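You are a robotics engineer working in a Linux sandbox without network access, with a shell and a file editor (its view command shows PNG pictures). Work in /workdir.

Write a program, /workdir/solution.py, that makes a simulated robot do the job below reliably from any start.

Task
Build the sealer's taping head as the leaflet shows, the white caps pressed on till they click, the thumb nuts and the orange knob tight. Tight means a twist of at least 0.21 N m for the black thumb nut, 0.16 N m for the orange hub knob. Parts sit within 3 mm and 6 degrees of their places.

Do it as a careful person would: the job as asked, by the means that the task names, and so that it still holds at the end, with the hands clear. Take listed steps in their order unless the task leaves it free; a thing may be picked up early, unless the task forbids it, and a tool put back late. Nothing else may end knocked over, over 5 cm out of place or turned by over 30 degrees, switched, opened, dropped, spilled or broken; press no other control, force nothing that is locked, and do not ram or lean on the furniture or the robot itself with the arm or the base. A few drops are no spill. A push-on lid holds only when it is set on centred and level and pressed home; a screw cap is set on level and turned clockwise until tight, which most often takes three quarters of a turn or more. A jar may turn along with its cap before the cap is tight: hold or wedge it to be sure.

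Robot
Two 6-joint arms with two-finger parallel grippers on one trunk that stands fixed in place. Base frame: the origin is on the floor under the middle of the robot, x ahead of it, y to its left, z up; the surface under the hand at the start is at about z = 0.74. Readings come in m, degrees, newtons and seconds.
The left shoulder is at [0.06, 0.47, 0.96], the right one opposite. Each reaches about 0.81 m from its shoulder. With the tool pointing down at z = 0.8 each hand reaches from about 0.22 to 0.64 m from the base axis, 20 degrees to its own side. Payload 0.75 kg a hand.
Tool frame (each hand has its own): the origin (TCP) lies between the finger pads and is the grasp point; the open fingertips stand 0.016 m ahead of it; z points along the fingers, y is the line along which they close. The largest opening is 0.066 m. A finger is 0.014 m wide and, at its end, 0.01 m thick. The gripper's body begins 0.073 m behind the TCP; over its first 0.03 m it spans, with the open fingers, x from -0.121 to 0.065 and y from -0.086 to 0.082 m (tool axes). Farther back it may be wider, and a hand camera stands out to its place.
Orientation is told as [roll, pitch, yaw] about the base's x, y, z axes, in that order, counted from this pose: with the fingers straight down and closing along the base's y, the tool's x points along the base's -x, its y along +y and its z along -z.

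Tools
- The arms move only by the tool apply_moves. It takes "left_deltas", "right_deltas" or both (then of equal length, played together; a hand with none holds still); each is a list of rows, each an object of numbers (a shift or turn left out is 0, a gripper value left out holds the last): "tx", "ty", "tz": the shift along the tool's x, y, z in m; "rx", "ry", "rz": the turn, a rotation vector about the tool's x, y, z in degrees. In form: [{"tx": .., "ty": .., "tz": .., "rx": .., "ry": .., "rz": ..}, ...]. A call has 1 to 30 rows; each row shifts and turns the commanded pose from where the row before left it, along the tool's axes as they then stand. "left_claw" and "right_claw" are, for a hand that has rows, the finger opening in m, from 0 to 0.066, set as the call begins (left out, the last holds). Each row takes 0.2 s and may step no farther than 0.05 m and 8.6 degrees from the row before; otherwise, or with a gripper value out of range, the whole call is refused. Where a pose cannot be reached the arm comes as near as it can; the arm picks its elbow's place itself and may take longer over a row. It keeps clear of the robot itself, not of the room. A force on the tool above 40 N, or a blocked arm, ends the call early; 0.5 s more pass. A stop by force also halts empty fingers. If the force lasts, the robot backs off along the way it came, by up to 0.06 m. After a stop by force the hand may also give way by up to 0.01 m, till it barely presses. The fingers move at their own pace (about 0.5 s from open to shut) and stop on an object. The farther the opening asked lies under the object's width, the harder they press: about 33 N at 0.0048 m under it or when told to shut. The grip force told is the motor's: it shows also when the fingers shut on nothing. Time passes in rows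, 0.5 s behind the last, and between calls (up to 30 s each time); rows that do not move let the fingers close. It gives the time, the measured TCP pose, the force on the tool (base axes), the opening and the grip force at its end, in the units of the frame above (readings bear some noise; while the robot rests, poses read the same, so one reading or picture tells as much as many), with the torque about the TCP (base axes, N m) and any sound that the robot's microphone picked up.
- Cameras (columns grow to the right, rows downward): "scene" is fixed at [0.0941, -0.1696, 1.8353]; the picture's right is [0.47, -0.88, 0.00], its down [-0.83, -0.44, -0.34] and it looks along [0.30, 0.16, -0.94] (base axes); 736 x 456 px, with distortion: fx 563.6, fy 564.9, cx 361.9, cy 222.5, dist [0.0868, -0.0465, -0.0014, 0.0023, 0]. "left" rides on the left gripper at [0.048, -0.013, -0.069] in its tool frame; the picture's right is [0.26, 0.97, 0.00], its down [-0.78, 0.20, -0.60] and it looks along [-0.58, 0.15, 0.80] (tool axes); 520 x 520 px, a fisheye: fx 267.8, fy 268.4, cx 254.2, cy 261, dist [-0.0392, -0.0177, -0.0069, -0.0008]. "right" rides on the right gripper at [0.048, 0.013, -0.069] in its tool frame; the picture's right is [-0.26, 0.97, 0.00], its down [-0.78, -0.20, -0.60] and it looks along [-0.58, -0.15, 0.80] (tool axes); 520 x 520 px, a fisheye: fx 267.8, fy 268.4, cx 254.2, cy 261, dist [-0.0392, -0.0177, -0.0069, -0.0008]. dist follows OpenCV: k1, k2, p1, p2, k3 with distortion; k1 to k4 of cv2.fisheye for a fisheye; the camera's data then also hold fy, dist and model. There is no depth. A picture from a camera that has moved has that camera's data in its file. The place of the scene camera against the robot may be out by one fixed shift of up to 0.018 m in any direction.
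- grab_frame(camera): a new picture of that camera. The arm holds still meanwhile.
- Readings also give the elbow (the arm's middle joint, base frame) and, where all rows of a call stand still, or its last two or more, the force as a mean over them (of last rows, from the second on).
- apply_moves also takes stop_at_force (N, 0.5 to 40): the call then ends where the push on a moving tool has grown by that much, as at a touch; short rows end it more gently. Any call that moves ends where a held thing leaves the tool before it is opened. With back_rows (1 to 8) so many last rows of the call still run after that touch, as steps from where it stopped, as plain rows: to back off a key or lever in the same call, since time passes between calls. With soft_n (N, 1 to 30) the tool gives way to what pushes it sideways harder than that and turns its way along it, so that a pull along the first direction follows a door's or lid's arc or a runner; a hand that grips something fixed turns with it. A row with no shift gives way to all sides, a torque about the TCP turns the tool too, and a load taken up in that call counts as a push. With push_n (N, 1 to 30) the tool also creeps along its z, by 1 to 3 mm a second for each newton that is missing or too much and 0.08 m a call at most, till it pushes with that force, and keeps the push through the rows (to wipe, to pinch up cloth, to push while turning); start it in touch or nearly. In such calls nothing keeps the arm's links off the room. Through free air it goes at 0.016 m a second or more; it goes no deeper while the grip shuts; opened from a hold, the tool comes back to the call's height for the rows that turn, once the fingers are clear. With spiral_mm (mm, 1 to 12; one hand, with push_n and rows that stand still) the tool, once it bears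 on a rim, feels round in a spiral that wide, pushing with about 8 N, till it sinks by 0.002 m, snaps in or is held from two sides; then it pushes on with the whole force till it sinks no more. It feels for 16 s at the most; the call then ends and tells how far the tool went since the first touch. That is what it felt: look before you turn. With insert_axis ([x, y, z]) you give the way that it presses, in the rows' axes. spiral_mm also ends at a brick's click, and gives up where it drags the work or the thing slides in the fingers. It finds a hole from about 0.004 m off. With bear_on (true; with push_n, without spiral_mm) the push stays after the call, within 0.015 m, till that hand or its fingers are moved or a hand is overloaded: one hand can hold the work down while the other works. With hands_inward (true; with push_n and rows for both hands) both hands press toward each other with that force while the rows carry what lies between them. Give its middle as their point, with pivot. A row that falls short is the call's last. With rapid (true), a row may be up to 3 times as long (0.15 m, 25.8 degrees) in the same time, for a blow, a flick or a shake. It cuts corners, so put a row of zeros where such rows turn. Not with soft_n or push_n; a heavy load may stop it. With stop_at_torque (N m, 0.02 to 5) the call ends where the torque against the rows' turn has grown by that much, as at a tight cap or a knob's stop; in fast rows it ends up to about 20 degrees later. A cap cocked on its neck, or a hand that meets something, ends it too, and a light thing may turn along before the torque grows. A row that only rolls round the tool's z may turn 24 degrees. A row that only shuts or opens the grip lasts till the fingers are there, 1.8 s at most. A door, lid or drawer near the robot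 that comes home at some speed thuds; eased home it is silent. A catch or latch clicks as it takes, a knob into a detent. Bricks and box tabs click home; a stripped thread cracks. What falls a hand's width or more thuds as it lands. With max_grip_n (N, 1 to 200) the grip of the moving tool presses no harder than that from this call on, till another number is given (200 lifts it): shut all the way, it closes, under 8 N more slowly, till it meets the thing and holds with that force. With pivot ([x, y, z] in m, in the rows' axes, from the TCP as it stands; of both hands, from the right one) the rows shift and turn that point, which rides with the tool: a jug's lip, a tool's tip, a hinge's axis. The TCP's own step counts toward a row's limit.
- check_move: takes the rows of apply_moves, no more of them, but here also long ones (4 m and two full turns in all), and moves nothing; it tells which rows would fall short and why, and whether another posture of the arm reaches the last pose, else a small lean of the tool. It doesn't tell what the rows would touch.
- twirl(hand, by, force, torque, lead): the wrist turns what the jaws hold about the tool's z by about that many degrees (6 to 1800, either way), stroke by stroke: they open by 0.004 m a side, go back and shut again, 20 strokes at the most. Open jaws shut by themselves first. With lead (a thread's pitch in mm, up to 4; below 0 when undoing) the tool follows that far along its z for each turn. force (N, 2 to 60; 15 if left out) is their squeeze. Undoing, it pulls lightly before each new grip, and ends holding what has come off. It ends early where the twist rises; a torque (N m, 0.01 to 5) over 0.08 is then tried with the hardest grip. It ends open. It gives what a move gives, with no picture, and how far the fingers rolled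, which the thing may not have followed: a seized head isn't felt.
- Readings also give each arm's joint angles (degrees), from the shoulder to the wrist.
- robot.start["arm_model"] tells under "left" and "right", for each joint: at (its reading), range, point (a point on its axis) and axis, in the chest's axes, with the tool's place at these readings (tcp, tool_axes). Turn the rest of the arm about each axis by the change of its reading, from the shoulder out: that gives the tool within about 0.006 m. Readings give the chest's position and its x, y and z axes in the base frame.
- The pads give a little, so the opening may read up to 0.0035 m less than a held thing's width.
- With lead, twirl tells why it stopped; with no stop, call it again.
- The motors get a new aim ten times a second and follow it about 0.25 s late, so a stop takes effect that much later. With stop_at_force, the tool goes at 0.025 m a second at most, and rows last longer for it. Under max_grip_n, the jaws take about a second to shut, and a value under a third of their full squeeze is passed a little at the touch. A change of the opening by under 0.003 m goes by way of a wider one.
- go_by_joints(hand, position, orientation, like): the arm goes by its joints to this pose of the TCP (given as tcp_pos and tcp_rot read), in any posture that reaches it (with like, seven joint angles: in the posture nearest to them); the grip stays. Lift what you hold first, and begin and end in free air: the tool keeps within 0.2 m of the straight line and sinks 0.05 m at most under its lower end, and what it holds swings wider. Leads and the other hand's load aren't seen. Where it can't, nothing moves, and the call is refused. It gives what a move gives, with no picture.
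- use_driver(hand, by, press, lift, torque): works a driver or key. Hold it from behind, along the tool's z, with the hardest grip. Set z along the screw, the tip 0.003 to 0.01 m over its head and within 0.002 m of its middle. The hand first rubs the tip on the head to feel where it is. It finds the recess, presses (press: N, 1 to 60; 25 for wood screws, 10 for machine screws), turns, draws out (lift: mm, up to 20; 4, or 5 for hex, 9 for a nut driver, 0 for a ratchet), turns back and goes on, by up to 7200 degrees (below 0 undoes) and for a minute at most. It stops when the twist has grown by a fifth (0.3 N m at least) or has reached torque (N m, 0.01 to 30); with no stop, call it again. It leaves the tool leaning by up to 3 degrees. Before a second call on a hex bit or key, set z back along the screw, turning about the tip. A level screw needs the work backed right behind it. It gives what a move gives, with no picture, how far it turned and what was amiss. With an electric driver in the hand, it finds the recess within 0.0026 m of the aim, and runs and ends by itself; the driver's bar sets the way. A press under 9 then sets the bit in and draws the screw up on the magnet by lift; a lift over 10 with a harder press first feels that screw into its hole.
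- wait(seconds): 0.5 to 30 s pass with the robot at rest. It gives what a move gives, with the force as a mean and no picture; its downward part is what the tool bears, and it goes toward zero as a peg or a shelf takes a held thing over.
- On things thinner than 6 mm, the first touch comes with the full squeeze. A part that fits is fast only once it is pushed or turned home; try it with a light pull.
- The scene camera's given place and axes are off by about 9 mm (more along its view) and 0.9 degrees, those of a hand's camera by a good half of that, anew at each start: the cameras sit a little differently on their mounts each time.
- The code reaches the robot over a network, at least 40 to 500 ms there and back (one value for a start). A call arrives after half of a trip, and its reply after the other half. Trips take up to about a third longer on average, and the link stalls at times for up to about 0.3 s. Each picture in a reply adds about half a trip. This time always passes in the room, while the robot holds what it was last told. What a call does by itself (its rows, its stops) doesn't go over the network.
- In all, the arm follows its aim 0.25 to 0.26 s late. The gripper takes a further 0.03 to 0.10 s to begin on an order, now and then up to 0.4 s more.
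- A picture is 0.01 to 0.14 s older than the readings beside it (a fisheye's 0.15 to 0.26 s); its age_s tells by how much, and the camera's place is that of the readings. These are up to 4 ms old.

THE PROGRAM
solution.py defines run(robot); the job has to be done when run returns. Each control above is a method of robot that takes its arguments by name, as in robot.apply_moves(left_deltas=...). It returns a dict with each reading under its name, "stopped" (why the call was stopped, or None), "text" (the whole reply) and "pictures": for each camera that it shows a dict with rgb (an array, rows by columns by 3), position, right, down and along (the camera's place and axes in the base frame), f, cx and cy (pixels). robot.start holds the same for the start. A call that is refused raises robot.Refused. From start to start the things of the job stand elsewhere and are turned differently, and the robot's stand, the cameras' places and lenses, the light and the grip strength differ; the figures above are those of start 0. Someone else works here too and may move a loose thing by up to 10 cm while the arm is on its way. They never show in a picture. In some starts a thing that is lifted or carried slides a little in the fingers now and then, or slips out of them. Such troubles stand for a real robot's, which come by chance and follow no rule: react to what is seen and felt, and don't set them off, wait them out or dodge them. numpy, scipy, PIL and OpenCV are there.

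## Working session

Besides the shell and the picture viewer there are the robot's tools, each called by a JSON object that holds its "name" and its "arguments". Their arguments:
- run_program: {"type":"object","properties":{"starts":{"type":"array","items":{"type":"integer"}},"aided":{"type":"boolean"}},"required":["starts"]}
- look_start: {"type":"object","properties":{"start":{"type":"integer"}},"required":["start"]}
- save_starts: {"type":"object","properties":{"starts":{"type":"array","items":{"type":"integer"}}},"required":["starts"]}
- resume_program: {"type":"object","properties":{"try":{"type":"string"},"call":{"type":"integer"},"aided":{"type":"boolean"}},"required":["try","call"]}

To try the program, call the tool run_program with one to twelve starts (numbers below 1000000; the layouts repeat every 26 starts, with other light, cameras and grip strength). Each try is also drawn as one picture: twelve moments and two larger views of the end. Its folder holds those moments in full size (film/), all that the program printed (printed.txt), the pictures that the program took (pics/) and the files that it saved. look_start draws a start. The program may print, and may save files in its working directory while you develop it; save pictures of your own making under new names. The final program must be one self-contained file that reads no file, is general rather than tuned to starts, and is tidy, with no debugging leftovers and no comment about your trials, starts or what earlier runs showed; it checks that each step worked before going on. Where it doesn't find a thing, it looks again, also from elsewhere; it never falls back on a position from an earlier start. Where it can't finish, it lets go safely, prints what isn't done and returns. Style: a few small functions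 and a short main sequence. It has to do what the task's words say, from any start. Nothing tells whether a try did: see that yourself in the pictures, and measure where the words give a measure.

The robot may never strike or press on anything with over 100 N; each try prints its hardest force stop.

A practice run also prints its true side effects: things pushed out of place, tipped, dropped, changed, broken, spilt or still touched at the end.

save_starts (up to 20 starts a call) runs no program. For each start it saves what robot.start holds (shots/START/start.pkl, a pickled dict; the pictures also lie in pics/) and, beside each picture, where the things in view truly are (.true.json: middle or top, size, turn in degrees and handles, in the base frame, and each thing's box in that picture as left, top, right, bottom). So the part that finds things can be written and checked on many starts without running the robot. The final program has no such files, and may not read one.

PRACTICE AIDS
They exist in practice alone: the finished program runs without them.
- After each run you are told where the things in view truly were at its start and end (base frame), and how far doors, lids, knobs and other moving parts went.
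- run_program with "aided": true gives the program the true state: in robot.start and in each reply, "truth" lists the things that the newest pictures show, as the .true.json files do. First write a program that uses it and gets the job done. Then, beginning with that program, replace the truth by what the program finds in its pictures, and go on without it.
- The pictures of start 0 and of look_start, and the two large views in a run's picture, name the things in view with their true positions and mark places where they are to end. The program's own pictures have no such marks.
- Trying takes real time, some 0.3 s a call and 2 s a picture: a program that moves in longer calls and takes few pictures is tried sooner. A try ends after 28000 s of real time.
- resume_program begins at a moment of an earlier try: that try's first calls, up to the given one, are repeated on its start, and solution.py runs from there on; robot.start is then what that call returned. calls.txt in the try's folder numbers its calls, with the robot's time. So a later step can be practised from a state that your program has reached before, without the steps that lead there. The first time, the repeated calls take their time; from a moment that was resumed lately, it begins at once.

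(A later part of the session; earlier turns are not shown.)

```bash
cd /workdir; ls; ls runs | tail -20; wc -l src/*.py
```

```text
build.py
dev
ex1.py
ex2.py
ex3.py
ex4.py
lg.sh
lib0.py
ov.sh
pics
runs
shots
so.sh
solution.py
src
start0
tmp
017_start72
017_start74
017_start76
018_start10
018_start15
018_start23
018_start25
018_start8
019_start78
019_start88
019_start93
019_start95
020_start93
021_start93
022_start93
023_start93
024_start29
024_start32
024_start41
024_start51
   193 src/a_base.py
    60 src/b_parts.py
   226 src/c_view.py
    60 src/d_hand.py
   103 src/e_kinematics.py
   222 src/f_find.py
   361 src/g_plan.py
   264 src/h_arm.py
   206 src/i_bench.py
   293 src/j_skills.py
   138 src/k_main.py
  2126 total
```

```bash
cd /workdir; cat src/j_skills.py
```

```text
# ---------------------------------------------------------------- picking and placing

def approach(bench, move):
    """Looks at the thing from close by and brings the fingers to it, unless it lies too far from where the move expects it."""
    arm, thing, views = move.arm, move.thing, []
    arm.fix, thing.T = np.eye(4), move.source
    lowest = put(thing.T @ move.grasp, finger_points(move.opening))[:, 2].min()
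    clear = put(thing.T, thing.shape.rims[:, :3])[:, 2].max() - lowest
    for height in (70, 12 if move.opening else 30):
        above = within_reach(arm.side, raised(thing.T @ move.grasp, clear + height))
        arm.slide(above, 18, still=4) if views else bench.go(arm, above, move.opening)
        views.append(arm.look())
        lean = .3 if thing.level else 3
        fit_things([thing], views, bench.scene, (3, 3, 1.5, lean, lean, 3), 10)
        if support([thing], views[-1:], bench.scene)[0] < .2:
            thing.T = move.source
            bench.phantoms.append(thing)
            raise Mishap(f'the {thing.kind} is not where it was')
    if length(thing.centre - put(move.source, thing.shape.centre)) > 6:
        return False
    tool = thing.T @ move.grasp
    arm.settle(within_reach(arm.side, raised(tool, clear + 12)), 2)
    if not arm.descend(tool):
        raise Mishap(f'something is in the way of the fingers at the {thing.kind}')
    arm.settle(tool, 1.5, tries=2)
    return True


def pick(move):
    """Shuts the fingers on the thing, which the pads line up with themselves."""
    arm, thing = move.arm, move.thing
    arm.grasp(thing.kind)
    miss = inv(thing.T @ move.grasp) @ arm.tool
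    arm.held, arm.source = thing, thing.T
    arm.grip = inv(move.grasp @ pose(miss[:3, 3] * (1, 0, 1), spin(spin_of(miss[:3, :3]) * (0, 1, 0))))


def drag(bench, move):
    """Draws the thing along the table under the fingertips, and looks where it has got to."""
    arm, way = move.arm, move.target @ inv(move.source)
    arm.push(8)
    arm.slide(way @ raised(arm.tool, -2.5), 4, free=False)
    arm.rise(40)
    move.thing.T = move.target
    bench.relocate(move.thing)


def put_down(bench, arm, target):
    """Sets the held thing on the table."""
    thing = arm.held
    bench.go(arm, raised(target, 25) @ inv(arm.grip))
    arm.check_grip(arm.look())
    if arm.descend(raised(target, 6) @ inv(arm.grip)):
        arm.slide(raised(arm.tool, target[2, 3] - (arm.tool @ arm.grip)[2, 3] - 1), 3, free=False)
    arm.let_go()
    thing.T, thing.level = resting(thing.kind, thing.centre[:2], levelled(thing.T)), True
    arm.rise(40)


def set_aside(bench, arm):
    """Puts the held thing down, as it is held, at a free place or else where it came from."""
    thing, grasp, terrain = arm.held, inv(arm.grip), bench.terrain(arm.held)
    thing.T = arm.tool @ arm.grip
    spots = bench.spots(thing)
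    targets = [resting(thing.kind, spot, rot) for rot in YAWS @ levelled(thing.T) for spot in spots(rot)]
    costs = [grasp_costs([arm], terrain, Thing(thing.kind, T), (T @ grasp)[None], 30, [arm.gap + 8])[0].min() for T in targets]
    put_down(bench, arm, [*targets, arm.source][np.argmin([*costs, 6])])


def on_seat(seat, arm):
    """The held thing's foot in the seat's frame."""
    return (inv(seat.T) @ arm.tool @ arm.grip)[:3, 3]


def line_up(arm, tool, tolerance, tries=5):
    """Corrects the hand's pose till the held thing's holes are in place."""
    holes = [(solid.x, solid.y, 0) for solid in arm.held.shape.solids if solid.colour == 'hole']
    arm.settle(tool, tolerance, put(arm.grip, holes), tries)


def aim_at(bench, arm, seat, offset):
    """Brings the held thing over its post, by sight, and gives the tool's pose for that if the way was free.

    The offset is the thing's pose on the seat when it is let go."""
    def at(height):
        return raised(seat.T @ offset, height - offset[2, 3]) @ inv(arm.grip)

    top = max(seat.entry, bench.terrain(arm.held).height_under(put(seat.T @ offset, arm.held.shape.skin)) + offset[2, 3])
    arm.fix, views = np.eye(4), []
    bench.go(arm, at(top + 26))
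    for _ in range(4):
        before = on_seat(seat, arm)
        views.append(bench.look_at_work(arm))
        if seat in bench.stages[1]:
            bench.measure_swings(views)
        if len(views) > 1 and length(on_seat(seat, arm) - before) < 1.3:
            break
        arm.slide(at(top + 12), 5, still=4)
    if top > seat.entry + 6:
        line_up(arm, at(top + 5), 1.5)
    return at(seat.entry + 4) if arm.descend(at(seat.entry + 4)) else None


def sinks(arm, seat):
    """Bears lightly on the post below the held thing; tells whether its hole has taken the post."""
    arm.slide(raised(arm.tool, seat.entry - 6 - on_seat(seat, arm)[2]), 3, free=False)
    return on_seat(seat, arm)[2] < seat.entry - 3


def work_onto_axle(arm, seat, above):
    """Gets a roller past the shoulder of a swing arm's axle, whose thin tip is in its hole already.

    Drawn to and fro by its tip, the axle is left at a known place across the swing arm."""
    along, across = seat.T[:3, :2].T
    for shift, play in zip((1, -1, 0, 1.6, -1.6, .6, -.6, 1.2, -1.2, 0), (2.8, 2.8, 2.3, 2.3, 3.2) * 2):
        arm.rise(5)
        for stroke in (5, -4):
            arm.slide(pose(stroke * across + shift * along) @ raised(above, -1), free=False)
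        line_up(arm, pose(((arm.tool - above)[:3, 3] @ across + play) * across + shift * along) @ above, .6, 4)
        if sinks(arm, seat):
            break


def slip_on(arm, seat, above, width):
    """Lowers the held thing's hole onto the post below it, at places ever farther round its aim; then feels round by this width."""
    for k in range(5 if width else 12 if seat.kind == 'cap' else 1):
        if k:
            arm.rise(6)
        line_up(arm, pose(.6 * np.sqrt(k) * turn('z', 137.5 * k)[:, 0]) @ above, .8, 3 if k else 5)
        if sinks(arm, seat):
            break
    else:
        if width:
            arm.feel_for_post(width)
        elif seat.kind != 'cap':
            work_onto_axle(arm, seat, above)
    x, y, z = on_seat(seat, arm)
    return z < seat.entry - 2 and np.hypot(x, y) < 6


def start_thread(arm, seat, above, width):
    """Sets the held screw on the post below it and turns it till the thread holds it."""
    line_up(arm, above, .8)
    arm.push(7)
    if width:
        arm.feel_for_post(width)
    start, axis = raised(arm.tool, -2.5), pose((arm.tool @ arm.grip)[:3, 3])
    if length(on_seat(seat, arm)[:2]) > 4:
        return False
    arm.follow([axis @ pose(rot=turn('z', yaw)) @ inv(axis) @ start for yaw in np.linspace(0, -45, 7)], free=False)
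    return arm.is_held_down()


def lower(arm, seat, drop):
    """Slides the held thing down its post, feeling round once if it sticks; tells whether the post still guides it."""
    felt = False
    while (before := on_seat(seat, arm)[2]) > drop + 1.5:
        arm.slide(raised(arm.tool, max(-16, drop - 1 - before)), 5, free=False, still=1)
        if on_seat(seat, arm)[2] > before - 2:
            if felt or before < drop + 5:
                break
            arm.feel_for_post(3)
            felt = True
    return length(on_seat(seat, arm)[:2]) < 6


def put_on(bench, arm, seat, offset):
    """Puts the held thing on its post and lets go of it. A post on a single swing arm would give way to feeling round."""
    gives_way = seat in bench.stages[1] and len(seat.hosts) == 1
    for width in (0, 3, 3, 4) if seat.kind in SCREWS else (0, 0, 0) if gives_way else (3, 4, 6):
        above = aim_at(bench, arm, seat, offset)
        if above is not None and (start_thread(arm, seat, above, width) if seat.kind in SCREWS
                                  else slip_on(arm, seat, above, width) and lower(arm, seat, offset[2, 3])):
            return arm.let_go()
        arm.rise(25)
    raise Mishap(f'the {seat.kind} did not go onto its post')


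def examine(bench, seat, thing, arm=None):
    """Looks whether the thing is on its seat and down; enters in the scene what it finds, and notes if the seat is done."""
    seat.part.T = seat.T @ pose(rot=turn('z', seat.yaw_of(thing.T) * (seat.kind not in ('cover', 'link'))))
    others = [other for other in bench.scene if other not in (thing, seat.part)]
    bench.scene, views, viewpoints = others + [seat.part], [], bench.tour(seat.T[:3, 3], arm)
    highest = seat.entry + 3.5 if seat.kind in FASTENERS else 3.3
    expected = 4.5 if seat.done else highest
    for count in (1, 2):
        views += [bench.look_at_work(arm) for arm in islice(viewpoints, count)]
        if seat not in bench.stages[2]:
            bench.measure_swings(views)
        found, rims = Thing(seat.kind, seat.part.T), seat.part.shape.rims[:, :3]
        found.support = search_fit([found], views, others, (.7, .7, 3, 1.5, 1.5, 2), found.T,
                                   [raised(np.eye(4), height) for height in np.arange(4, seat.entry + 14, 4)])
        lifted = (put(found.T, rims) - put(seat.part.T, rims))[:, 2].max()
        if found.support > .28 and lifted < expected - .7:
            break
    seat.done = found.support > .22 and lifted < expected and (seat.done or seat.kind not in FASTENERS)
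    if found.support <= .22:
        bench.relocate(seat.part)
    elif lifted >= highest:
        bench.scene = others + [found]


# ---------------------------------------------------------------- making parts fast

# How a screw is turned: the hold, the opening between strokes, the twist (N m) that makes it tight and the grip (N) for that.
TURNING = {
    'nut': (Hold(27.2, [(-PAD_X, 0, 14, ahead, cost) for ahead, cost in ((8, 0), (11, .3), (14, .9))], ALL_ROUND, 45, True),
            37, .21, 200),
    'knob': (Hold(35.2, [(-PAD_X, 0, 17, ahead, ahead / 20) for ahead in (4, 8, 12)], ALL_ROUND, 50, True), 49, .16, 26)}
PINCHING = {
    'axle': Hold(9.8, [(AXLE_AT, 0, 45, 4, 0)], (0, 15, -15, 30, -30, 180, 195, 165, 210, 150), 40, False),
    'cap': Hold(17.8, [(AXLE_AT, 0, 64.5, ahead, 0) for ahead in (12, 14)], (0, 15, -15, 30, -30, 180, 195, 165, 210, 150), 30, False)}


def reach_for(bench, arm, tool, gap):
    """Brings the empty hand down to a pose at the work, corrected by a look from above."""
    arm.fix = np.eye(4)
    bench.go(arm, raised(tool, 40), max(gap, 45))
    bench.look_at_work(arm)
    arm.slide(raised(tool, 24), gap=gap)
    arm.settle(raised(tool, 24), 2)
    if not arm.descend(tool):
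        raise Mishap('something is in the way of the fingers')
    arm.settle(tool, 1)


def press_home(bench, seat):
    """Presses on a cap with the shut fingertips till it clicks; one that bears three full presses is home already."""
    arm, tool = best_pose(bench.arms, bench.terrain(seat.part), seat.part, touching(put(seat.T, (0, 0, 21)), 25), 0)
    clicks = arm.clicks
    reach_for(bench, arm, tool, 0)
    arm.push(34)
    seat.presses += arm.upthrust > 30
    seat.done = arm.clicks > clicks or seat.presses > 2
    return arm


def turn_once(arm, seat, tools, force=None, **options):
    """One stroke clockwise and back, idle unless a force for the grip is given. Gives the twist at its end, if it got there."""
    opening, axis = TURNING[seat.kind][1], put(inv(tools[0]), [put(seat.T, (0, 0, 12))])
    if force:
        arm.grasp(seat.kind, force)
    try:
        twist = arm.twist if arm.follow(tools[1:], free=False, still=0, **options) else np.nan
    finally:
        arm.set_gap(opening)
    reached = np.argmax((tools[:, :3, :3] * arm.tool[:3, :3]).sum((1, 2)))
    arm.follow(tools[reached::-1])
    arm.settle(tools[0], 1.2, axis)
    return twist


def tighten(bench, seat):
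    """Turns a screw in long strokes till it resists, then in short ones till it has borne the twist asked for several times.

    The twist has eased a little by the time it is read, so that many strokes that come near it count as well."""
    hold, opening, needed, force = TURNING[seat.kind]
    arm, tools = best_stroke(bench.arms, bench.terrain(seat.part), seat.part, hold, opening)
    reach_for(bench, arm, tools[0], opening)
    idle, resists, proof = np.nan_to_num(turn_once(arm, seat, tools[:4])), False, 0
    for _ in range(24 + 16 * len(ALL_ROUND) // (len(tools) - 1)):
        if resists:
            twist = turn_once(arm, seat, tools[:4], force) - idle
            proof += 1 if twist > needed + .03 else .25 * (twist > .13)
        else:
            twist, proof = turn_once(arm, seat, tools, 26, stop_at_torque=.3) - idle, 0
        resists = not twist < (.1 if resists else .15)
        if proof >= 3:
            seat.done = True
            return arm
    raise Mishap(f'the {seat.kind} does not get tight')


def centre_swings(bench):
    """Turns the swing arms to the middle of their travel by pinching their axles or caps; tells whether they are there."""
    hold = PINCHING['cap' if bench.stages[1][-1].done else 'axle']
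    for tolerance in np.linspace(1.6, 2.5, 7):
        with suppress(Mishap):
            bench.measure_swings([bench.look_at_work(arm) for arm in islice(bench.tour(put(bench.plate.T, (-60, 0, 0))), 2)])
            seat = max(bench.stages[0], key=lambda seat: abs(seat.yaw_of(seat.part.T)))
            astray = np.radians(abs(seat.yaw_of(seat.part.T))) * AXLE_AT
            if astray < tolerance:
                return True
            gap = hold.width + 2 * astray + 14
            arm, tool = best_pose(bench.arms, bench.terrain(), Thing(seat.kind, seat.T), seat.T @ grasps_of(hold)[0], gap)
            reach_for(bench, arm, tool, gap)
            arm.set_gap(0, max_grip_n=200)
            arm.set_gap(hold.width + 12)
            for moved in [seat, *bench.stages[1]] if hold is PINCHING['axle'] else bench.stages[0] + bench.stages[1]:
                moved.part.T = moved.T
    return False
```

```bash
cd /workdir; cat src/k_main.py src/i_bench.py
```

```text
# ---------------------------------------------------------------- the job

def is_shut_in(bench, thing, newcomer):
    """Whether the newcomer would touch the thing or keep the fingers from it."""
    gap = newcomer.shape.distance(put(inv(newcomer.T) @ thing.T, thing.shape.skin[::5])).min()
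    return gap < 6 or gap < 90 and bench.planner(thing, newcomers=[newcomer]).effort > bench.planner(thing).effort + 1.5


def plan(bench, thing, seat, without=()):
    return bench.planner(thing, without).onto(seat.T, seat.entry, bench.spots(thing, without))


def blockers(bench, thing, seat, others):
    """As few of the others as have to go so that the thing can get to the seat; none if that does not help."""
    def nearness(other):
        return min(other.shape.distance(put(inv(other.T), place)) for place in (thing.centre, seat.part.centre))

    others = sorted(others, key=nearness)[:6]
    if np.isinf(plan(bench, thing, seat, others).cost):
        return []
    for spared in others[::-1]:
        rest = [other for other in others if other is not spared]
        if rest and np.isfinite(plan(bench, thing, seat, rest).cost):
            others = rest
    return others


def next_move(bench, seat, cleared):
    """The next move toward filling the seat: one that clears the way, or else one of a part that belongs there."""
    move = min((plan(bench, thing, seat) for thing in bench.loose(seat.kind)),
               key=lambda move: move.cost + length(move.thing.centre - seat.T[:3, 3]) / 400)
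    thing = move.thing
    others = [other for other in bench.scene if other.loose and other is not thing and cleared.count(other) < 2]
    in_the_way = [other for other in others if move.final and is_shut_in(bench, other, seat.part)]
    if np.isinf(move.cost):
        in_the_way += blockers(bench, thing, seat, others)
        if not in_the_way and np.isinf(bench.planner(thing).effort):
            in_the_way = [thing, *sorted(others, key=lambda other: length(other.centre - thing.centre))[:2]]
    for other in in_the_way:
        planner, spots = bench.planner(other), bench.spots(other, keep_clear=(thing.centre, seat.part.centre))
        away = planner.drag() if np.isinf(planner.effort) else planner.away(spots)
        if np.isfinite(away.cost):
            cleared.append(other)
            return away
    return move


def carry_out(bench, move, seat):
    """Drags the thing, or picks it up and puts it on the table or on the seat."""
    if np.isinf(move.cost):
        if np.isinf(bench.planner(move.thing).effort):
            bench.phantoms.append(move.thing)
        raise Mishap(f'the hands cannot get the {seat.kind} to its place')
    if not approach(bench, move):
        return
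    if not move.opening:
        return drag(bench, move)
    pick(move)
    if not move.final:
        return put_down(bench, move.arm, move.target)
    clicks = move.arm.clicks
    put_on(bench, move.arm, seat, inv(seat.T) @ move.target)
    seat.done = seat.kind == 'cap' and move.arm.clicks > clicks
    examine(bench, seat, move.thing, move.arm)


def recover(bench, seat, thing):
    """After a mishap with a thing: empties the hand and finds out where the thing is."""
    arm = next((arm for arm in bench.arms if arm.held), None)
    x, y, z = on_seat(seat, arm) if arm else (inv(seat.T) @ thing.T)[:3, 3]
    at_seat = thing.kind == seat.kind and np.hypot(x, y) < 8
    if arm and arm.grips(thing.kind) and not (at_seat and z < seat.entry + 2):
        set_aside(bench, arm)
        return
    if arm:
        arm.let_go()
    if at_seat:
        examine(bench, seat, thing)
    else:
        bench.relocate(thing)


def fit_part(bench, seat):
    """Brings a part to its seat and makes it fast there. Till a step has worked, its thing's place is in doubt."""
    cleared, in_doubt, trouble = [], None, 'it took too many moves'
    for arm in bench.arms:
        arm.bad_poses = []
    for _ in range(18):
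        try:
            if in_doubt:
                recover(bench, seat, in_doubt)
            elif seat.part in bench.scene:
                in_doubt = seat.part
                examine(bench, seat, seat.part, (press_home if seat.kind == 'cap' else tighten)(bench, seat))
            else:
                move = next_move(bench, seat, cleared)
                in_doubt = move.thing
                carry_out(bench, move, seat)
            in_doubt = None
            if seat.done:
                return
        except Mishap as mishap:
            trouble = mishap
            for arm in bench.arms:
                arm.bad_poses.append(arm.tool)
    raise Unfinished(f'the {seat.kind} could not be fitted: {trouble}')


def stand_back(bench):
    """Puts down what is held, at last right where it is, and takes both hands away from the work."""
    for last_try, arm in product((False, False, True), bench.arms):
        with suppress(Mishap):
            if arm.held and arm.grips(arm.held.kind) and not last_try:
                set_aside(bench, arm)
            elif arm.held:
                with suppress(Mishap):
                    skin = put(arm.tool @ arm.grip, arm.held.shape.skin)
                    arm.descend(raised(arm.tool, bench.terrain(arm.held).height_under(skin) * arm.grips(arm.held.kind)))
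                arm.let_go()
            bench.park(arm)


def run(robot):
    bench = Bench(robot)
    try:
        bench.survey()
        for stage in bench.stages:
            for seat in stage:
                fit_part(bench, seat)
            straight = centre_swings(bench)
        print('The taping head is built' + ('.' if straight else ', but its swing arms are not in the middle of their travel.'))
    except Exception as trouble:
        missing = [seat.kind for seat in bench.seats if not seat.done] if bench.stages else ['all parts']
        print(f'Not finished: {trouble}. Not fitted: {", ".join(missing)}.')
    finally:
        stand_back(bench)


# ---------------------------------------------------------------- the bench and what lies on it

# Poses of the left hand (x, y, z, yaw, tilt; the right one's are their mirror images) that show the plate and the table.
PLATE_VIEWS = [(330, 90, 960, 0, 0), (400, 0, 960, -45, 20), (430, 140, 930, -90, 0), (400, 200, 920, -60, 35),
               (420, 60, 930, 20, 25), (520, 90, 960, -20, 20), (330, 260, 960, 0, 0)]
TABLE_VIEWS = [(520, 260, 960, 0, 5), (640, 240, 960, -20, 30), (660, 420, 960, 0, 22), (660, 600, 960, 0, 22),
               (520, 600, 960, 0, 0), (520, 430, 960, 0, 0), (330, 430, 960, 0, 0), (330, 600, 960, 0, 0)]
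# Poses round a place (beyond it and to its left, as seen from the shoulder, and yaw) that show it from several sides.
ROUND_VIEWS = [(-40, 0, 0), (-140, 70, -25), (-30, 110, -55), (-140, -70, 25), (-30, -110, 55)]


def view_pose(arm, x, y, z, yaw, tilt):
    side = np.sign(SHOULDER[arm.side][1])
    return pose((x, side * y, z), turn('z', side * yaw) @ turn('y', -tilt) @ DOWN)


class Seat:
    """A part's place on its hosts, and how far it slides down its post to get there."""

    def __init__(self, kind, hosts, xyz, entry, yaw=0):
        self.kind, self.hosts, self.entry, self.local = kind, hosts, entry, pose(xyz, turn('z', yaw))
        self.part, self.done, self.presses = Thing(kind, self.T), False, 0
        self.part.loose = False

    @property
    def T(self):
        if self.kind != 'link':
            return self.hosts[0].T @ self.local
        left, right = (put(host.T, (at, 0, 14)) for host, at in zip(self.hosts, (BLACK_PIN_AT, BLUE_PIN_AT)))
        return pose((left + right) / 2, turn('z', np.degrees(np.arctan2(*(left - right)[1::-1]))))

    def yaw_of(self, T):
        return yaw_of(inv(self.T) @ T)


def leaflet_steps(plate):
    """The seats of all parts in the leaflet's order, in stages after each of which the swing arms are set straight."""
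    swings = [Seat(kind, [plate], (*at, 16), 55.7, yaw)
              for kind, at, yaw in zip(('black arm', 'blue arm'), PIVOTS, (212, 148))]
    black, blue = ([seat.part] for seat in swings)
    riders = [Seat('link', black + blue, (0, 0, 0), 14.5),
              Seat('red roller', black, (AXLE_AT, 0, 6), 51.6), Seat('black roller', blue, (AXLE_AT, 0, 6), 51.6),
              *(Seat('cap', swing, (AXLE_AT, 0, 58), 7.6) for swing in (black, blue))]
    rest = [*(Seat(f'{colour} roller', [plate], (*at, 16), 55.6) for colour, at in zip(('white', 'brass', 'white'), AXLES)),
            *(Seat('tube', [plate], (*at, 16), 71.7) for at in POSTS),
            Seat('cover', [plate], (0, 0, 76), 11.7),
            *(Seat('nut', [plate], (*at, 80), 7.7) for at in POSTS),
            Seat('hub', [plate], (*MAST, 16), 75.5), Seat('roll', [plate], (*MAST, 20), 41.2),
            Seat('knob', [plate], (*MAST, 81.6), 9.9)]
    return [swings, riders, rest]


class Bench:
    """The two arms, the scene (all things known, with their poses) and the seats of the parts."""

    def __init__(self, robot):
        readings = dict(robot.start)
        self.arms = [Arm(robot, side, readings) for side in SHOULDER]
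        self.scene, self.phantoms, self.stages, self.plate, self.on_table = [], [], [], None, None

    @property
    def seats(self):
        return sum(self.stages, [])

    def terrain(self, *without):
        return Terrain([thing for thing in self.scene if thing not in without])

    def planner(self, thing, without=(), newcomers=()):
        others = [other for other in self.scene if other not in (thing, *without)]
        return Planner(self.arms, Terrain([*others, *newcomers]), thing)

    def spots(self, thing, without=(), keep_clear=()):
        """Free places for the thing on the table, away from the work."""
        taken = [other for other in self.scene + [seat.part for seat in self.seats] if other not in (thing, *without)]
        return Spots(Terrain(taken), self.on_table, thing, keep_clear)

    def forget(self, thing):
        self.scene = [other for other in self.scene if other is not thing]

    def park(self, arm):
        if length(arm.tool[:3, 3] - arm.home[:3, 3]) > 40:
            arm.travel(arm.home, self.terrain(arm.held))

    def go(self, arm, T, gap=None):
        """Takes an arm to a pose once the other one is out of its way."""
        self.park(self.arms[arm is self.arms[0]])
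        arm.travel(T, self.terrain(arm.held), gap)

    def visit(self, arm, viewpoints):
        """Takes the open hand to one viewpoint after the other, leaving out those that it cannot get to."""
        missed = 0
        for T in viewpoints:
            arm.fix, T = np.eye(4), within_reach(arm.side, T)
            try:
                self.go(arm, raised(T, max(self.terrain().lift(T[None], arm.outline(66))[0], 0)), 66)
                yield arm
            except Mishap:
                missed += 1
                if missed == len(viewpoints):
                    raise

    def tour(self, place, arm=None):
        """Takes a hand, the nearer one unless one is given, to viewpoints round a place."""
        arm, viewpoints = arm or self.arms[int(place[1] < 0)], []
        shoulder = SHOULDER[arm.side][:2]
        bearing = turn('z', np.degrees(np.arctan2(*(place[:2] - shoulder)[::-1])))
        for beyond, left, yaw in ROUND_VIEWS:
            spot = place[:2] + bearing[:2, :2] @ (beyond, left * np.sign(shoulder[1]))
            spot[0] = max(spot[0], 230, 60 + np.sqrt(max(250 ** 2 - (spot - shoulder)[1] ** 2, 0)))
            lean = turn('y', -25 * ramp(length(spot - shoulder), 500, 680))
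            viewpoints.append(pose((*spot, 920), bearing @ lean @ turn('z', yaw * np.sign(shoulder[1])) @ DOWN))
        return self.visit(arm, viewpoints)

    def learn_from(self, arm, view):
        """Improves the arm's model, and the plate's place, by a view of the plate."""
        plate = self.plate if arm.model.sightings else first_sight_of_plate(view)
        if plate and view.at(view.clear, view.pixels(put(plate.T, plate.shape.rims[::5, :3]))).mean() > .3:
            information = fit_camera(view, [plate], [], (10, 10, 10, 2, 2, 2), 20)
            if support([plate], [view], [])[0] > .35:
                self.plate = self.plate or plate
                self.scene = [self.plate]
                arm.model.add_sighting(view.q, inv(plate.T) @ view.T, information)
                calibrate([a.model for a in self.arms if a.model.sightings], self.plate, False)

    def survey(self):
        """Learns both arms' errors and finds the plate and all else on the table."""
        seen = []
        for arm in self.arms:
            arm.jump(joints_of(arm.side, arm.home))
        for arm in self.arms:
            for shift in np.array(((0, 0, 0, 0, 0), (-30, -40, 20, 15, 0), (30, 40, 20, -15, 0))):
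                for _ in self.visit(arm, [view_pose(arm, *spot + shift) for spot in PLATE_VIEWS]):
                    seen.append((arm, arm.look()))
                    self.learn_from(*seen[-1])
                if len(arm.model.sightings) > 3:
                    break
            else:
                raise Unfinished('the base plate was not found')
            seen += [(arm, arm.look()) for _ in self.visit(arm, [view_pose(arm, *spot) for spot in TABLE_VIEWS])]
        for arm, view in seen:
            view.T = arm.model.tool(view.q) @ arm.model.mount
        self.stages = leaflet_steps(self.plate)
        self.on_table = take_stock([view for _, view in seen], self.scene)

    def review(self, views):
        """Forgets the loose things that the views should show and do not, and looks for all that is missing."""
        for thing in [thing for thing in self.scene if thing.loose]:
            near = [view for view in views_of(thing, views) if length(thing.centre - view.eye) < 350]
            score, count = support([thing], near, self.scene, 3) if len(near) > 2 else (1, 0)
            if count > 60 and score < .2:
                self.forget(thing)
        take_stock(views, self.scene, self.on_table, self.phantoms)

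    def search_near(self, place):
        self.review([arm.look() for arm in self.tour(place)])

    def search_all(self):
        """Looks over the whole table again, from other places than before."""
        shift = np.random.uniform((-40, -40, 0, -25, 0), (0, 40, 0, 25, 0))
        self.review([arm.look() for arm in self.arms
                     for _ in self.visit(arm, [view_pose(arm, *spot + shift) for spot in PLATE_VIEWS + TABLE_VIEWS])])

    def relocate(self, thing):
        """Forgets a thing and looks for it: round its last place, then all over the table."""
        self.forget(thing)
        count = sum(other.kind == thing.kind for other in self.scene)
        self.search_near(thing.centre)
        if sum(other.kind == thing.kind for other in self.scene) <= count:
            self.search_all()

    def loose(self, kind):
        """The loose things of a kind; searches for them if none is known."""
        for searches_left in (2, 1, 0):
            things = [thing for thing in self.scene if thing.kind == kind and thing.loose]
            if things:
                return things
            if searches_left:
                self.search_all()
        raise Unfinished(f'no {kind} was found')

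    def look_at_work(self, arm):
        """Takes a picture, and measures in it how the hand holds what it holds and where the hand is."""
        view = arm.look()
        if arm.held and not arm.check_grip(view):
            raise Mishap(f'the {arm.held.kind} is not held as it should be')
        start, covers = view.T, [seat.part for seat in self.seats if seat.kind == 'cover' and seat.done]
        fit_camera(view, [self.plate, *covers], self.scene, (2, 2, 2, .3, .3, .3), 5)
        arm.fix = view.T @ inv(start) @ arm.fix
        if arm.held:
            arm.held.T = view.T @ inv(start) @ arm.held.T
        return view

    def measure_swings(self, views):
        """Finds how far the swing arms, with all that rides on them, are turned on their pivots."""
        for pivot, swing in ((seat, seat.part) for seat in self.stages[0]):
            riders = [seat.part for seat in self.seats if seat.hosts == [swing] and seat.part in self.scene]
            if swing in self.scene and support([swing, *riders], views, self.scene)[1] > 40:
                search_fit([swing, *riders], views, self.scene, (.4, .4, .02, .01, .01, 3), swing.T,
                           [pose(rot=turn('z', yaw)) for yaw in (-12, -9, -6, -3, 3, 6, 9, 12)])
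                play = (swing.T - pivot.T)[:2, 3]
                swing.T = pivot.T @ pose(rot=turn('z', pivot.yaw_of(swing.T)))
                swing.T[:2, 3] += unit(play) * min(length(play), .9)
        for seat in self.stages[1]:
            seat.part.T = seat.T
```

```bash
cd /workdir; W=130 ./ov.sh 024_start51; cat ov.sh lg.sh so.sh
```

```text
63 MOVE black arm(447 135 773 t0L s0.51) l c0 15>15  | 93 DONE black arm
93 MOVE blue arm(605 146 773 t0L s0.50) l c3 -30>-30 via [360 -5 740]
114 MOVE blue arm(362 35 773 t0L s0.26) r c0 -0>0  | 141 DONE blue arm | 145 CENTRED 0 0.5
145 MOVE link(488 243 761 t0L s0.48) l c6 -0>0 via [344 0 740]
161 MOVE link(343 1 744 t0L s0.45) r c2 5>5  | 190 DONE link
190 MOVE red(756 -385 765 t0L s0.79) r c2 40>40  | 216 DONE red
216 MOVE black(472 -625 764 t0L s0.73) r c0 0>0  | 288 DONE black
288 MOVE cap(534 -578 746 t0L s0.58) r c0 0>0  | 313 ON cap | 322 heard: snap | 324 DONE cap
324 MOVE cap(660 -550 746 t0L s0.60) r c1 -15>-15  | 348 ON cap | 356 heard: snap | 358 DONE cap | 387 CENTRED 0 0.9
387 MOVE white(398 -311 767 t0L s0.67) r c0 -20>-20  | 416 DONE white
416 MOVE brass(399 -489 776 t0L s0.55) r c0 -5>-5  | 442 DONE brass
442 MOVE white(562 -453 777 t0L s0.69) r c0 0>0  | 477 DONE white
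477 MOVE tube(458 -265 781 t0L s0.52) r c1 35>35  | 501 DONE tube
501 MOVE tube(544 -396 779 t0L s0.48) r c0 -0>0  | 527 DONE tube
527 MOVE tube(403 -592 769 t0L s0.46) r c0 0>0  | 558 DONE tube
558 MOVE cover(539 348 773 t0L s0.59) l c11 -0>0 via [380 136 740]
574 MOVE roll(630 -13 764 t0L s0.54) r c18 50>50 via [468 -660 740]
604 MOVE cover(380 136 757 t0L s0.64) r c9 50>50  | 627 MISHAP stopped in row 6 (right hand): the arm was blocked; the commanded pose is now the measured one < follow < travel < go <
633 MOVE cover(377 135 757 t0L s0.33) r c9 50>50  | 670 DONE cover
670 MOVE nut(386 -363 757 t0L s0.57) r c1 35>35  | 716 ON nut | 826 DONE nut
826 MOVE nut(659 -289 748 t0L s0.59) r c0 -15>-15  | 850 ON nut | 922 DONE nut
922 MOVE nut(365 -136 748 t0L s0.57) r c2 -20>-20  | 932 heard: pop | 960 MISHAP the nut is not held as it should be < look_at_work < aim_at < put_on
969 MOVE nut(360 -715 748 t0L s0.19) r c0 -0>0  | 989 MISHAP the nut slipped out of the fingers < send < follow < start_thread < put_on | 997 ON nut | 1012 MISHAP the fingers missed the nut < grasp < turn_once < tighten | 1030 NOT ON nut
1030 MOVE nut(470 -54 828 t180L s0.46) l c8 -25>55 via [504 518 757]
1051 MOVE nut(509 513 754 t90L s0.28) l c2 45>-45 
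1057 MOVE nut(502 517 754 t90L s0.28) l c2 45>-45  | 1085 MISHAP a place is out of reach < follow < travel < go < visit < examine | 1088 ON nut | 1169 DONE nut
1169 MOVE hub(652 -203 773 t0L s0.42) r c0 25>25  | 1199 DONE hub
1199 MOVE roll(469 -661 764 t0L s0.32) r c2 35>35  | 1227 DONE roll
1227 MOVE knob(375 -245 750 t0L s0.40) r c1 25>25  | 1254 ON knob | 1391 DONE knob | 1407 CENTRED 0 -0.5 | 1407 PRINT The taping head is built. 
#!/bin/bash
# ov.sh run : overview of the events of a run
grep -E 'MOVE|MISHAP|DONE|NOT ON| ON |CENTRED|UNFIN|TIME|PRINT|heard|Error' runs/$1/log.txt | sed -E 's/  */ /g; s/^ //; s/^([0-9]+) ([0-9]+)\.[0-9]/\1/; s/ roller//g; s/ open [0-9]+//; s/ tcp \[[^]]*\]//; s/final \[.*//; s/ < (fit_part|carry_out|run|<module>).*//; s/call .*heard/heard/; s/cost /c/; s/tilt //; s/ (l|r)(eft|ight) / \1 /; s/\.[0-9]([] ])/\1/g' | cut -c1-${W:-120} | awk '{printf "%s%s", ($2=="MOVE"?"\n":" | "), $0} END{print ""}'
#!/bin/bash
# lg.sh run from to [all]
awk -v a=$2 -v b=$3 '$1+0>=a && $1+0<=b' runs/$1/log.txt | sed "s/  */ /g; s/^ //; s/-0\.0\b/0/g; s/\b0\.0\b/0/g; s/\b0\././g; s/^\([0-9]*\) \([0-9]*\)\.[0-9]/\1 \2/" | if [ -z "$4" ]; then grep -v ' free n\| touch n'; else cat; fi | cut -c1-${W:-220}
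#!/bin/bash
# so.sh run... : insertion attempts
for r in "$@"; do awk -v r=${r#*start} '/MOVE/{k=$4; if($5 ~ /^(arm|roller)/) k=k substr($5,1,1); sub(/\(.*/,"",k); for(i=5;i<14;i++) if($i=="left"||$i=="right") h=substr($i,1,1)} /SLIP_ON|START_THREAD/{s=$0; sub(/.*(SLIP_ON|START_THREAD) /,"",s); n=$1; sp=""} /first touch/{sp="SP"} /  -> /{if(s!=""){t=$0; sub(/.*-> /,"",t); sub(/ F\[.*/,"",t); print k,r":"n,h,s,sp,t; s=""}}' runs/$r/log.txt; done | sed 's/True/ok/; s/False/FAIL/; s/-0\.0/0/g; s/\b0\././g' | sort -s -k1,1 | awk '{k=$1; $1=""; printf "%s%s", (k!=p? "\n"k":" : " |"), $0; p=k} END{print ""}'
```

```bash
cd /workdir; W=220 ./lg.sh 024_start51 324 388 all; ls runs/024_start51 runs/024_start51/film | head -50; ls runs/024_start51/pics | wc -l
```

```text
324 709 cam v324 moved [-.1 -.1 .4][-.03 -.04 -.01] sup .48/1035
324 709 fit black arm v324 moved [.1 -.4 0][0 0 5.0] sup .58/395 at [444.1 -15.9 788.8] yaw -142.4
324 709 fit blue arm v324 moved [.3 -.1 0][0 0 .1] sup .52/421 at [429.9 -175.3 788.8] yaw 144.8
324 709 fit cap v324 moved [0 .4 1.0][0 .3 0] sup .54/81 at [398.0 -52.0 821.0] 
324 709 DONE cap
324 709 MOVE cap(660 -550 746 t0L s0.60) right cost 1.9 open 36 tilt -15>-15 tcp [-1.3 4.9 19.6] final [394.5 -150.3 814.0]
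326 719 r free n25 to [659.0 -545.3 839.2] miss [-1.6 .3 -1.0][0 .3 .1] F[-9.1 .5 1.6] T[.00 .08 .02]
327 719 fit cap v327 moved [-.4 .3 .1][0 0 0] sup .71/76 at [659.9 -549.9 746.0] 
328 721 r free n4 to [658.6 -545.1 781.3] miss [-1.2 .1 2.1][.1 0 0] F[4.1 -.1 4.1] T[.06 .23 -.11]
329 721 fit cap v329 moved [.1 .1 .5][0 0 0] sup .59/62 at [660.0 -549.9 746.5] 
330 723 r touch n3 to [658.0 -545.0 771.7] miss [-1.8 .1 -2.3][.1 .2 -.1] F[6.3 -.4 3.6] T[.02 .30 -.10]
331 725 r touch n2 to [658.7 -545.0 760.1] miss [-4.1 -.1 -1.7][0 .8 -.2] F[-22.0 .1 4.2] T[.08 .17 -.03]
332 726 r free n1 to [658.7 -545.0 758.3] miss [-.1 .2 -.4][0 .1 -.1] F[-21.2 1.8 5.2] T[.04 -.11 .07]
333 727 call right_claw=0 max_grip_n=200 gap 16.7 grip 33.0 F[-2.2 -.5 4.2] T[.06 .31 -.09] 
333 727 AIM_AT
335 735 r free n28 to [394.5 -150.3 847.6] miss [-.2 .3 1.2][.1 -.1 -.1] F[8.1 8.8 -2.4] T[-.18 .15 -.01]
336 735 fit cap v336 moved [1.0 .5 .9][0 .9 .1] sup .48/47 at [394.7 -150.0 854.1] 
336 735 cam v336 moved [.2 0 -.1][-.02 -.12 -.02] sup .50/913
336 735 fit blue arm v336 moved [-.1 .2 0][0 0 -.2] sup .45/257 at [430.2 -175.5 788.8] yaw 144.6
337 738 r free n3 to [394.6 -150.2 833.6] miss [-1.2 -1.2 -5.2][-.5 .3 -.1] F[-1.5 -1.1 2.7] T[-.25 .03 -.07]
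338 738 fit cap v338 moved [.1 .1 -.3][-.1 -.3 0] sup .48/48 at [393.1 -150.4 834.9] 
338 738 cam v338 moved [0 .2 -.4][-.03 -.14 -.02] sup .50/763
338 738 fit blue arm v338 moved [0 .1 0][0 0 0] sup .45/254 at [430.1 -175.6 788.8] yaw 144.5
339 741 r touch n1 to [394.7 -150.2 825.6] miss [.8 -.5 -2.1][-.2 -.1 0] F[.9 .9 3.2] T[-.22 .19 -.11]
339 741 SLIP_ON 0 [-.9 -.1 9.5]
340 742 r free n1 to [394.7 -150.2 823.6] miss [.6 -.7 -.5][-.3 0 0] F[0 .7 3.9] T[-.16 .17 -.04]
341 744 r free n1 to [394.7 -150.2 823.6] miss [-.6 -.6 .6][.1 0 -.1] F[7.2 10.3 -4.2] T[-.22 .05 -.08]
342 745 r free n1 to [394.7 -150.2 824.2] miss [.5 -.6 -.1][.1 -.1 .1] F[-5.7 -5.8 2.3] T[-.19 .16 -.13]
342 745 lined .8 [.5 -.6 -1.5]
343 747 r touch n3 to [395.1 -150.8 815.6] miss [.3 .3 1.2][-.1 -.2 .4] F[1.7 1.0 4.6] T[-.25 .20 -.07]
343 747 -> True [-.8 -.3 2.8] F[1.7 1.0 4.6] T[-.25 .20 -.07]
343 747 LOWER
344 748 r touch n1 to [395.5 -150.5 813.0] miss [.3 0 1.7][0 0 0] F[.1 1.3 4.8] T[-.24 .17 -.12]
344 748 lowered [-1.1 -.5 .7] for 0 F[.1 1.3 4.8] T[-.24 .17 -.12]
345 750 EXAMINE
346 751 r free n2 to [390.7 -146.7 859.4] miss [.6 1.3 -.3][.1 -.2 0] F[.2 -1.4 -6.9] T[.21 -.15 .09]
347 758 r free n24 to [365.7 -177.9 920.0] miss [.2 .4 -.8][.3 -.3 .4] F[7.3 9.0 -1.9] T[.12 -.19 .04]
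348 758 cam v348 moved [-.3 -.2 0][-.02 -.06 .01] sup .47/1040
348 758 fit black arm v348 moved [0 -.2 0][0 0 .1] sup .50/282 at [443.9 -15.8 788.8] yaw -142.2
348 758 fit blue arm v348 moved [.2 .1 0][0 0 0] sup .53/395 at [430.0 -175.6 788.8] yaw 144.6
348 758 fit cap v348 moved [.4 .1 .5][-.4 .3 0] sup .53/80 at [394.2 -150.1 820.6] 
348 758 ON cap
348 758 PRESS_HOME
348 758 REACH_FOR
349 763 r free n13 to [396.1 -150.3 891.3] miss [-1.2 -1.1 -.2][-.2 0 .2] F[-6.8 -6.2 1.0] T[-.21 .09 .05]
350 763 cam v350 moved [0 .1 .1][-.04 .01 .04] sup .49/599
351 765 call right_claw=0 gap 0 grip 25.9 F[.5 2.4 4.5] T[-.26 .16 .07] 
351 765 r free n2 to [396.1 -150.3 875.3] miss [1.9 .2 1.0][.1 -.3 .1] F[.5 2.4 4.5] T[-.26 .16 .07]
352 767 r touch n3 to [397.1 -150.2 863.8] miss [.7 -.3 -1.3][0 -.1 -.3] F[1.1 1.5 4.1] T[-.26 .19 -.01]
353 769 r touch n3 to [396.1 -150.3 851.3] miss [-.4 -.6 -.9][-.3 .1 0] F[2.4 1.9 5.0] T[-.21 .22 -.04]
354 770 r touch n1 to [395.7 -150.8 845.9] miss [-.5 0 .2][.1 -.1 0] F[1.4 2.0 4.5] T[-.19 .21 -.05]
355 771 r touch n1 to [396.0 -150.8 841.4] miss [.6 1.1 3.6][.3 -.3 0] F[-9.0 -7.7 5.7] T[-.17 .25 .00]
356 772 call gap 0 grip 25.5 F[3.9 6.9 16.4] T[-.26 .22 .00] heard: snap
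356 772 r touch n1 to [395.4 -151.6 836.9] miss [1.7 2.8 6.7][.7 -.6 0] F[3.9 6.9 16.4] T[-.26 .22 .00]
356 772 pushed to [397.0 -148.8 843.6] F[3.9 6.9 16.4] T[-.26 .22 .00]
356 772 EXAMINE
357 777 r free n13 to [365.7 -177.9 920.0] miss [0 .4 -1.2][-.1 0 .1] F[8.9 8.9 -1.9] T[.18 -.19 .02]
358 777 cam v358 moved [0 -.2 0][-.01 -.06 .01] sup .47/1037
358 777 fit black arm v358 moved [.4 .3 0][0 0 -2.5] sup .49/270 at [443.2 -15.4 788.8] yaw -144.7
358 777 fit blue arm v358 moved [.3 .1 0][0 0 6.5] sup .49/411 at [427.4 -179.4 788.8] yaw 151.0
358 777 fit cap v358 moved [.3 .2 -.2][-.3 .5 0] sup .53/80 at [389.1 -158.3 819.9] 
358 777 DONE cap
358 777 CENTRE_SWINGS
359 781 r free n7 to [392.1 -128.2 920.0] miss [1.1 -.3 .4][-.1 0 0] F[-9.7 -9.9 -1.7] T[.21 -.17 .01]
360 781 cam v360 moved [-.4 .4 .4][-.09 -.13 -.01] sup .49/1041
361 785 r free n9 to [372.6 -248.7 920.0] miss [-.4 -.1 0][-.1 .1 0] F[8.6 7.1 1.0] T[-.22 .17 -.03]
362 785 cam v362 moved [0 .1 .1][-.06 .01 .02] sup .46/1020
362 785 fit black arm v362 moved [.3 .2 0][0 0 -.1] sup .53/432 at [443.0 -15.7 788.8] yaw -144.8
362 785 fit blue arm v362 moved [0 -.2 0][0 0 -.1] sup .48/467 at [427.9 -179.2 788.8] yaw 150.9
362 785 REACH_FOR
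363 791 r free n13 to [393.9 -42.8 872.5] miss [-.6 -.7 1.8][0 -.2 0] F[-9.5 -13.6 -1.5] T[.21 -.15 .00]
364 791 cam v364 moved [-.1 .3 0][-.08 .02 -.01] sup .48/872
365 793 r free n2 to [393.9 -42.8 856.5] miss [0 -.5 -.4][.1 -.3 -.1] F[0 -.8 2.5] T[-.17 .08 .02]
366 795 r touch n3 to [393.9 -43.0 844.3] miss [.5 .4 .6][.1 -.2 -.1] F[1.7 2.6 4.5] T[-.25 .16 -.02]
367 796 r touch n3 to [393.9 -42.8 832.5] miss [.3 -.7 0][.2 0 -.1] F[2.3 3.4 4.6] T[-.26 .17 -.01]
368 798 call right_claw=0 max_grip_n=200 gap 17.0 grip 32.7 F[.7 2.0 6.4] T[-.26 .11 -.02] 
370 801 r free n2 to [394.9 -44.4 859.1] miss [-.1 .1 1.0][.4 -.2 0] F[-.7 -.4 -5.7] T[.25 -.14 .03]
371 805 r free n9 to [392.1 -128.2 920.0] miss [1.1 2.4 1.3][.6 -.9 .3] F[9.4 10.8 -1.3] T[.17 -.15 .04]
372 805 cam v372 moved [-.2 .3 .4][-.07 -.08 -.02] sup .49/1018
373 808 r free n9 to [372.6 -248.7 920.0] miss [1.2 .1 1.2][.1 -.1 .1] F[8.6 7.3 .2] T[-.19 .18 -.01]
374 808 cam v374 moved [-.1 .1 .6][-.06 .04 -.01] sup .47/1049
374 808 fit black arm v374 moved [.3 .2 0][0 0 .5] sup .54/436 at [442.6 -14.1 788.8] yaw -147.6
374 808 fit blue arm v374 moved [.7 .1 0][0 0 3.0] sup .49/469 at [428.1 -179.2 788.8] yaw 150.9
374 808 REACH_FOR
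375 815 r free n16 to [391.4 -153.0 872.5] miss [-.3 -.7 -2.2][-.2 .3 0] F[-7.4 -7.2 1.0] T[-.09 .17 -.03]
376 815 cam v376 moved [-.3 -.2 -.5][-.07 -.19 -.05] sup .48/628
377 817 r free n2 to [391.4 -153.0 856.5] miss [.3 -.2 -.5][-.1 -.1 .2] F[.7 2.6 4.6] T[-.27 .14 .05]
378 819 r touch n3 to [391.6 -153.0 844.3] miss [.9 .3 .7][-.1 -.1 .1] F[2.1 2.7 4.1] T[-.23 .17 .01]
379 821 r touch n3 to [391.4 -153.0 832.5] miss [1.0 -.3 -.5][.1 .2 -.2] F[.7 2.8 3.6] T[-.25 .17 .04]
380 822 r free n1 to [391.4 -153.0 832.0] miss [.8 .1 -.1][.2 0 -.2] F[9.8 8.3 -3.8] T[-.21 .21 .03]
381 824 call right_claw=0 max_grip_n=200 gap 16.5 grip 33.0 F[2.0 .9 -.6] T[.28 -.16 .02] 
383 826 r free n2 to [392.0 -152.9 857.5] miss [-1.1 -1.1 -1.1][-.3 .2 0] F[.3 -.9 -6.4] T[.24 -.17 -.03]
384 832 r free n19 to [392.1 -128.2 920.0] miss [-.9 -1.2 0][-.4 .3 .5] F[1.4 -.1 -5.8] T[.17 -.25 .05]
385 832 cam v385 moved [-.3 .3 -.1][-.09 -.08 -.05] sup .49/1035
386 835 r free n9 to [372.6 -248.7 920.0] miss [.5 -1.8 0][-.1 0 -.1] F[8.8 7.8 -.4] T[-.18 .23 .01]
387 835 cam v387 moved [0 .4 .4][-.08 -.04 -.01] sup .46/1046
387 835 fit black arm v387 moved [.4 .3 0][0 0 .4] sup .53/438 at [442.6 -14.2 788.8] yaw -147.7
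387 835 fit blue arm v387 moved [.6 .1 0][0 0 .9] sup .47/466 at [428.8 -177.9 788.8] yaw 148.8
387 835 CENTRED .4 .9
387 835 MOVE white roller(398 -311 767 t0L s0.67) right cost .6 open 42 tilt -20>-20 tcp [0 -1.9 43.3] final [517.1 -41.7 756.0]
runs/024_start51:
calls.txt
film
film.png
log.txt
moves.pkl
pics
printed.txt
snaps.pkl
solution.py
state0063.pkl
state0093.pkl
state0145.pkl
state0190.pkl
state0216.pkl
state0288.pkl
state0324.pkl
state0387.pkl
state0416.pkl
state0442.pkl
state0477.pkl
state0501.pkl
state0527.pkl
state0558.pkl
state0670.pkl
state0826.pkl
state0922.pkl
state1169.pkl
state1199.pkl
state1227.pkl
stock0063.pkl
stock1030.pkl
v0004.pkl
v0006.pkl
v0008.pkl
v0010.pkl
v0012.pkl
v0014.pkl
v0016.pkl
v0018.pkl
v0020.pkl
v0022.pkl
v0024.pkl
v0026.pkl
v0028.pkl
v0030.pkl
v0032.pkl
v0035.pkl
v0037.pkl
v0039.pkl
416
```

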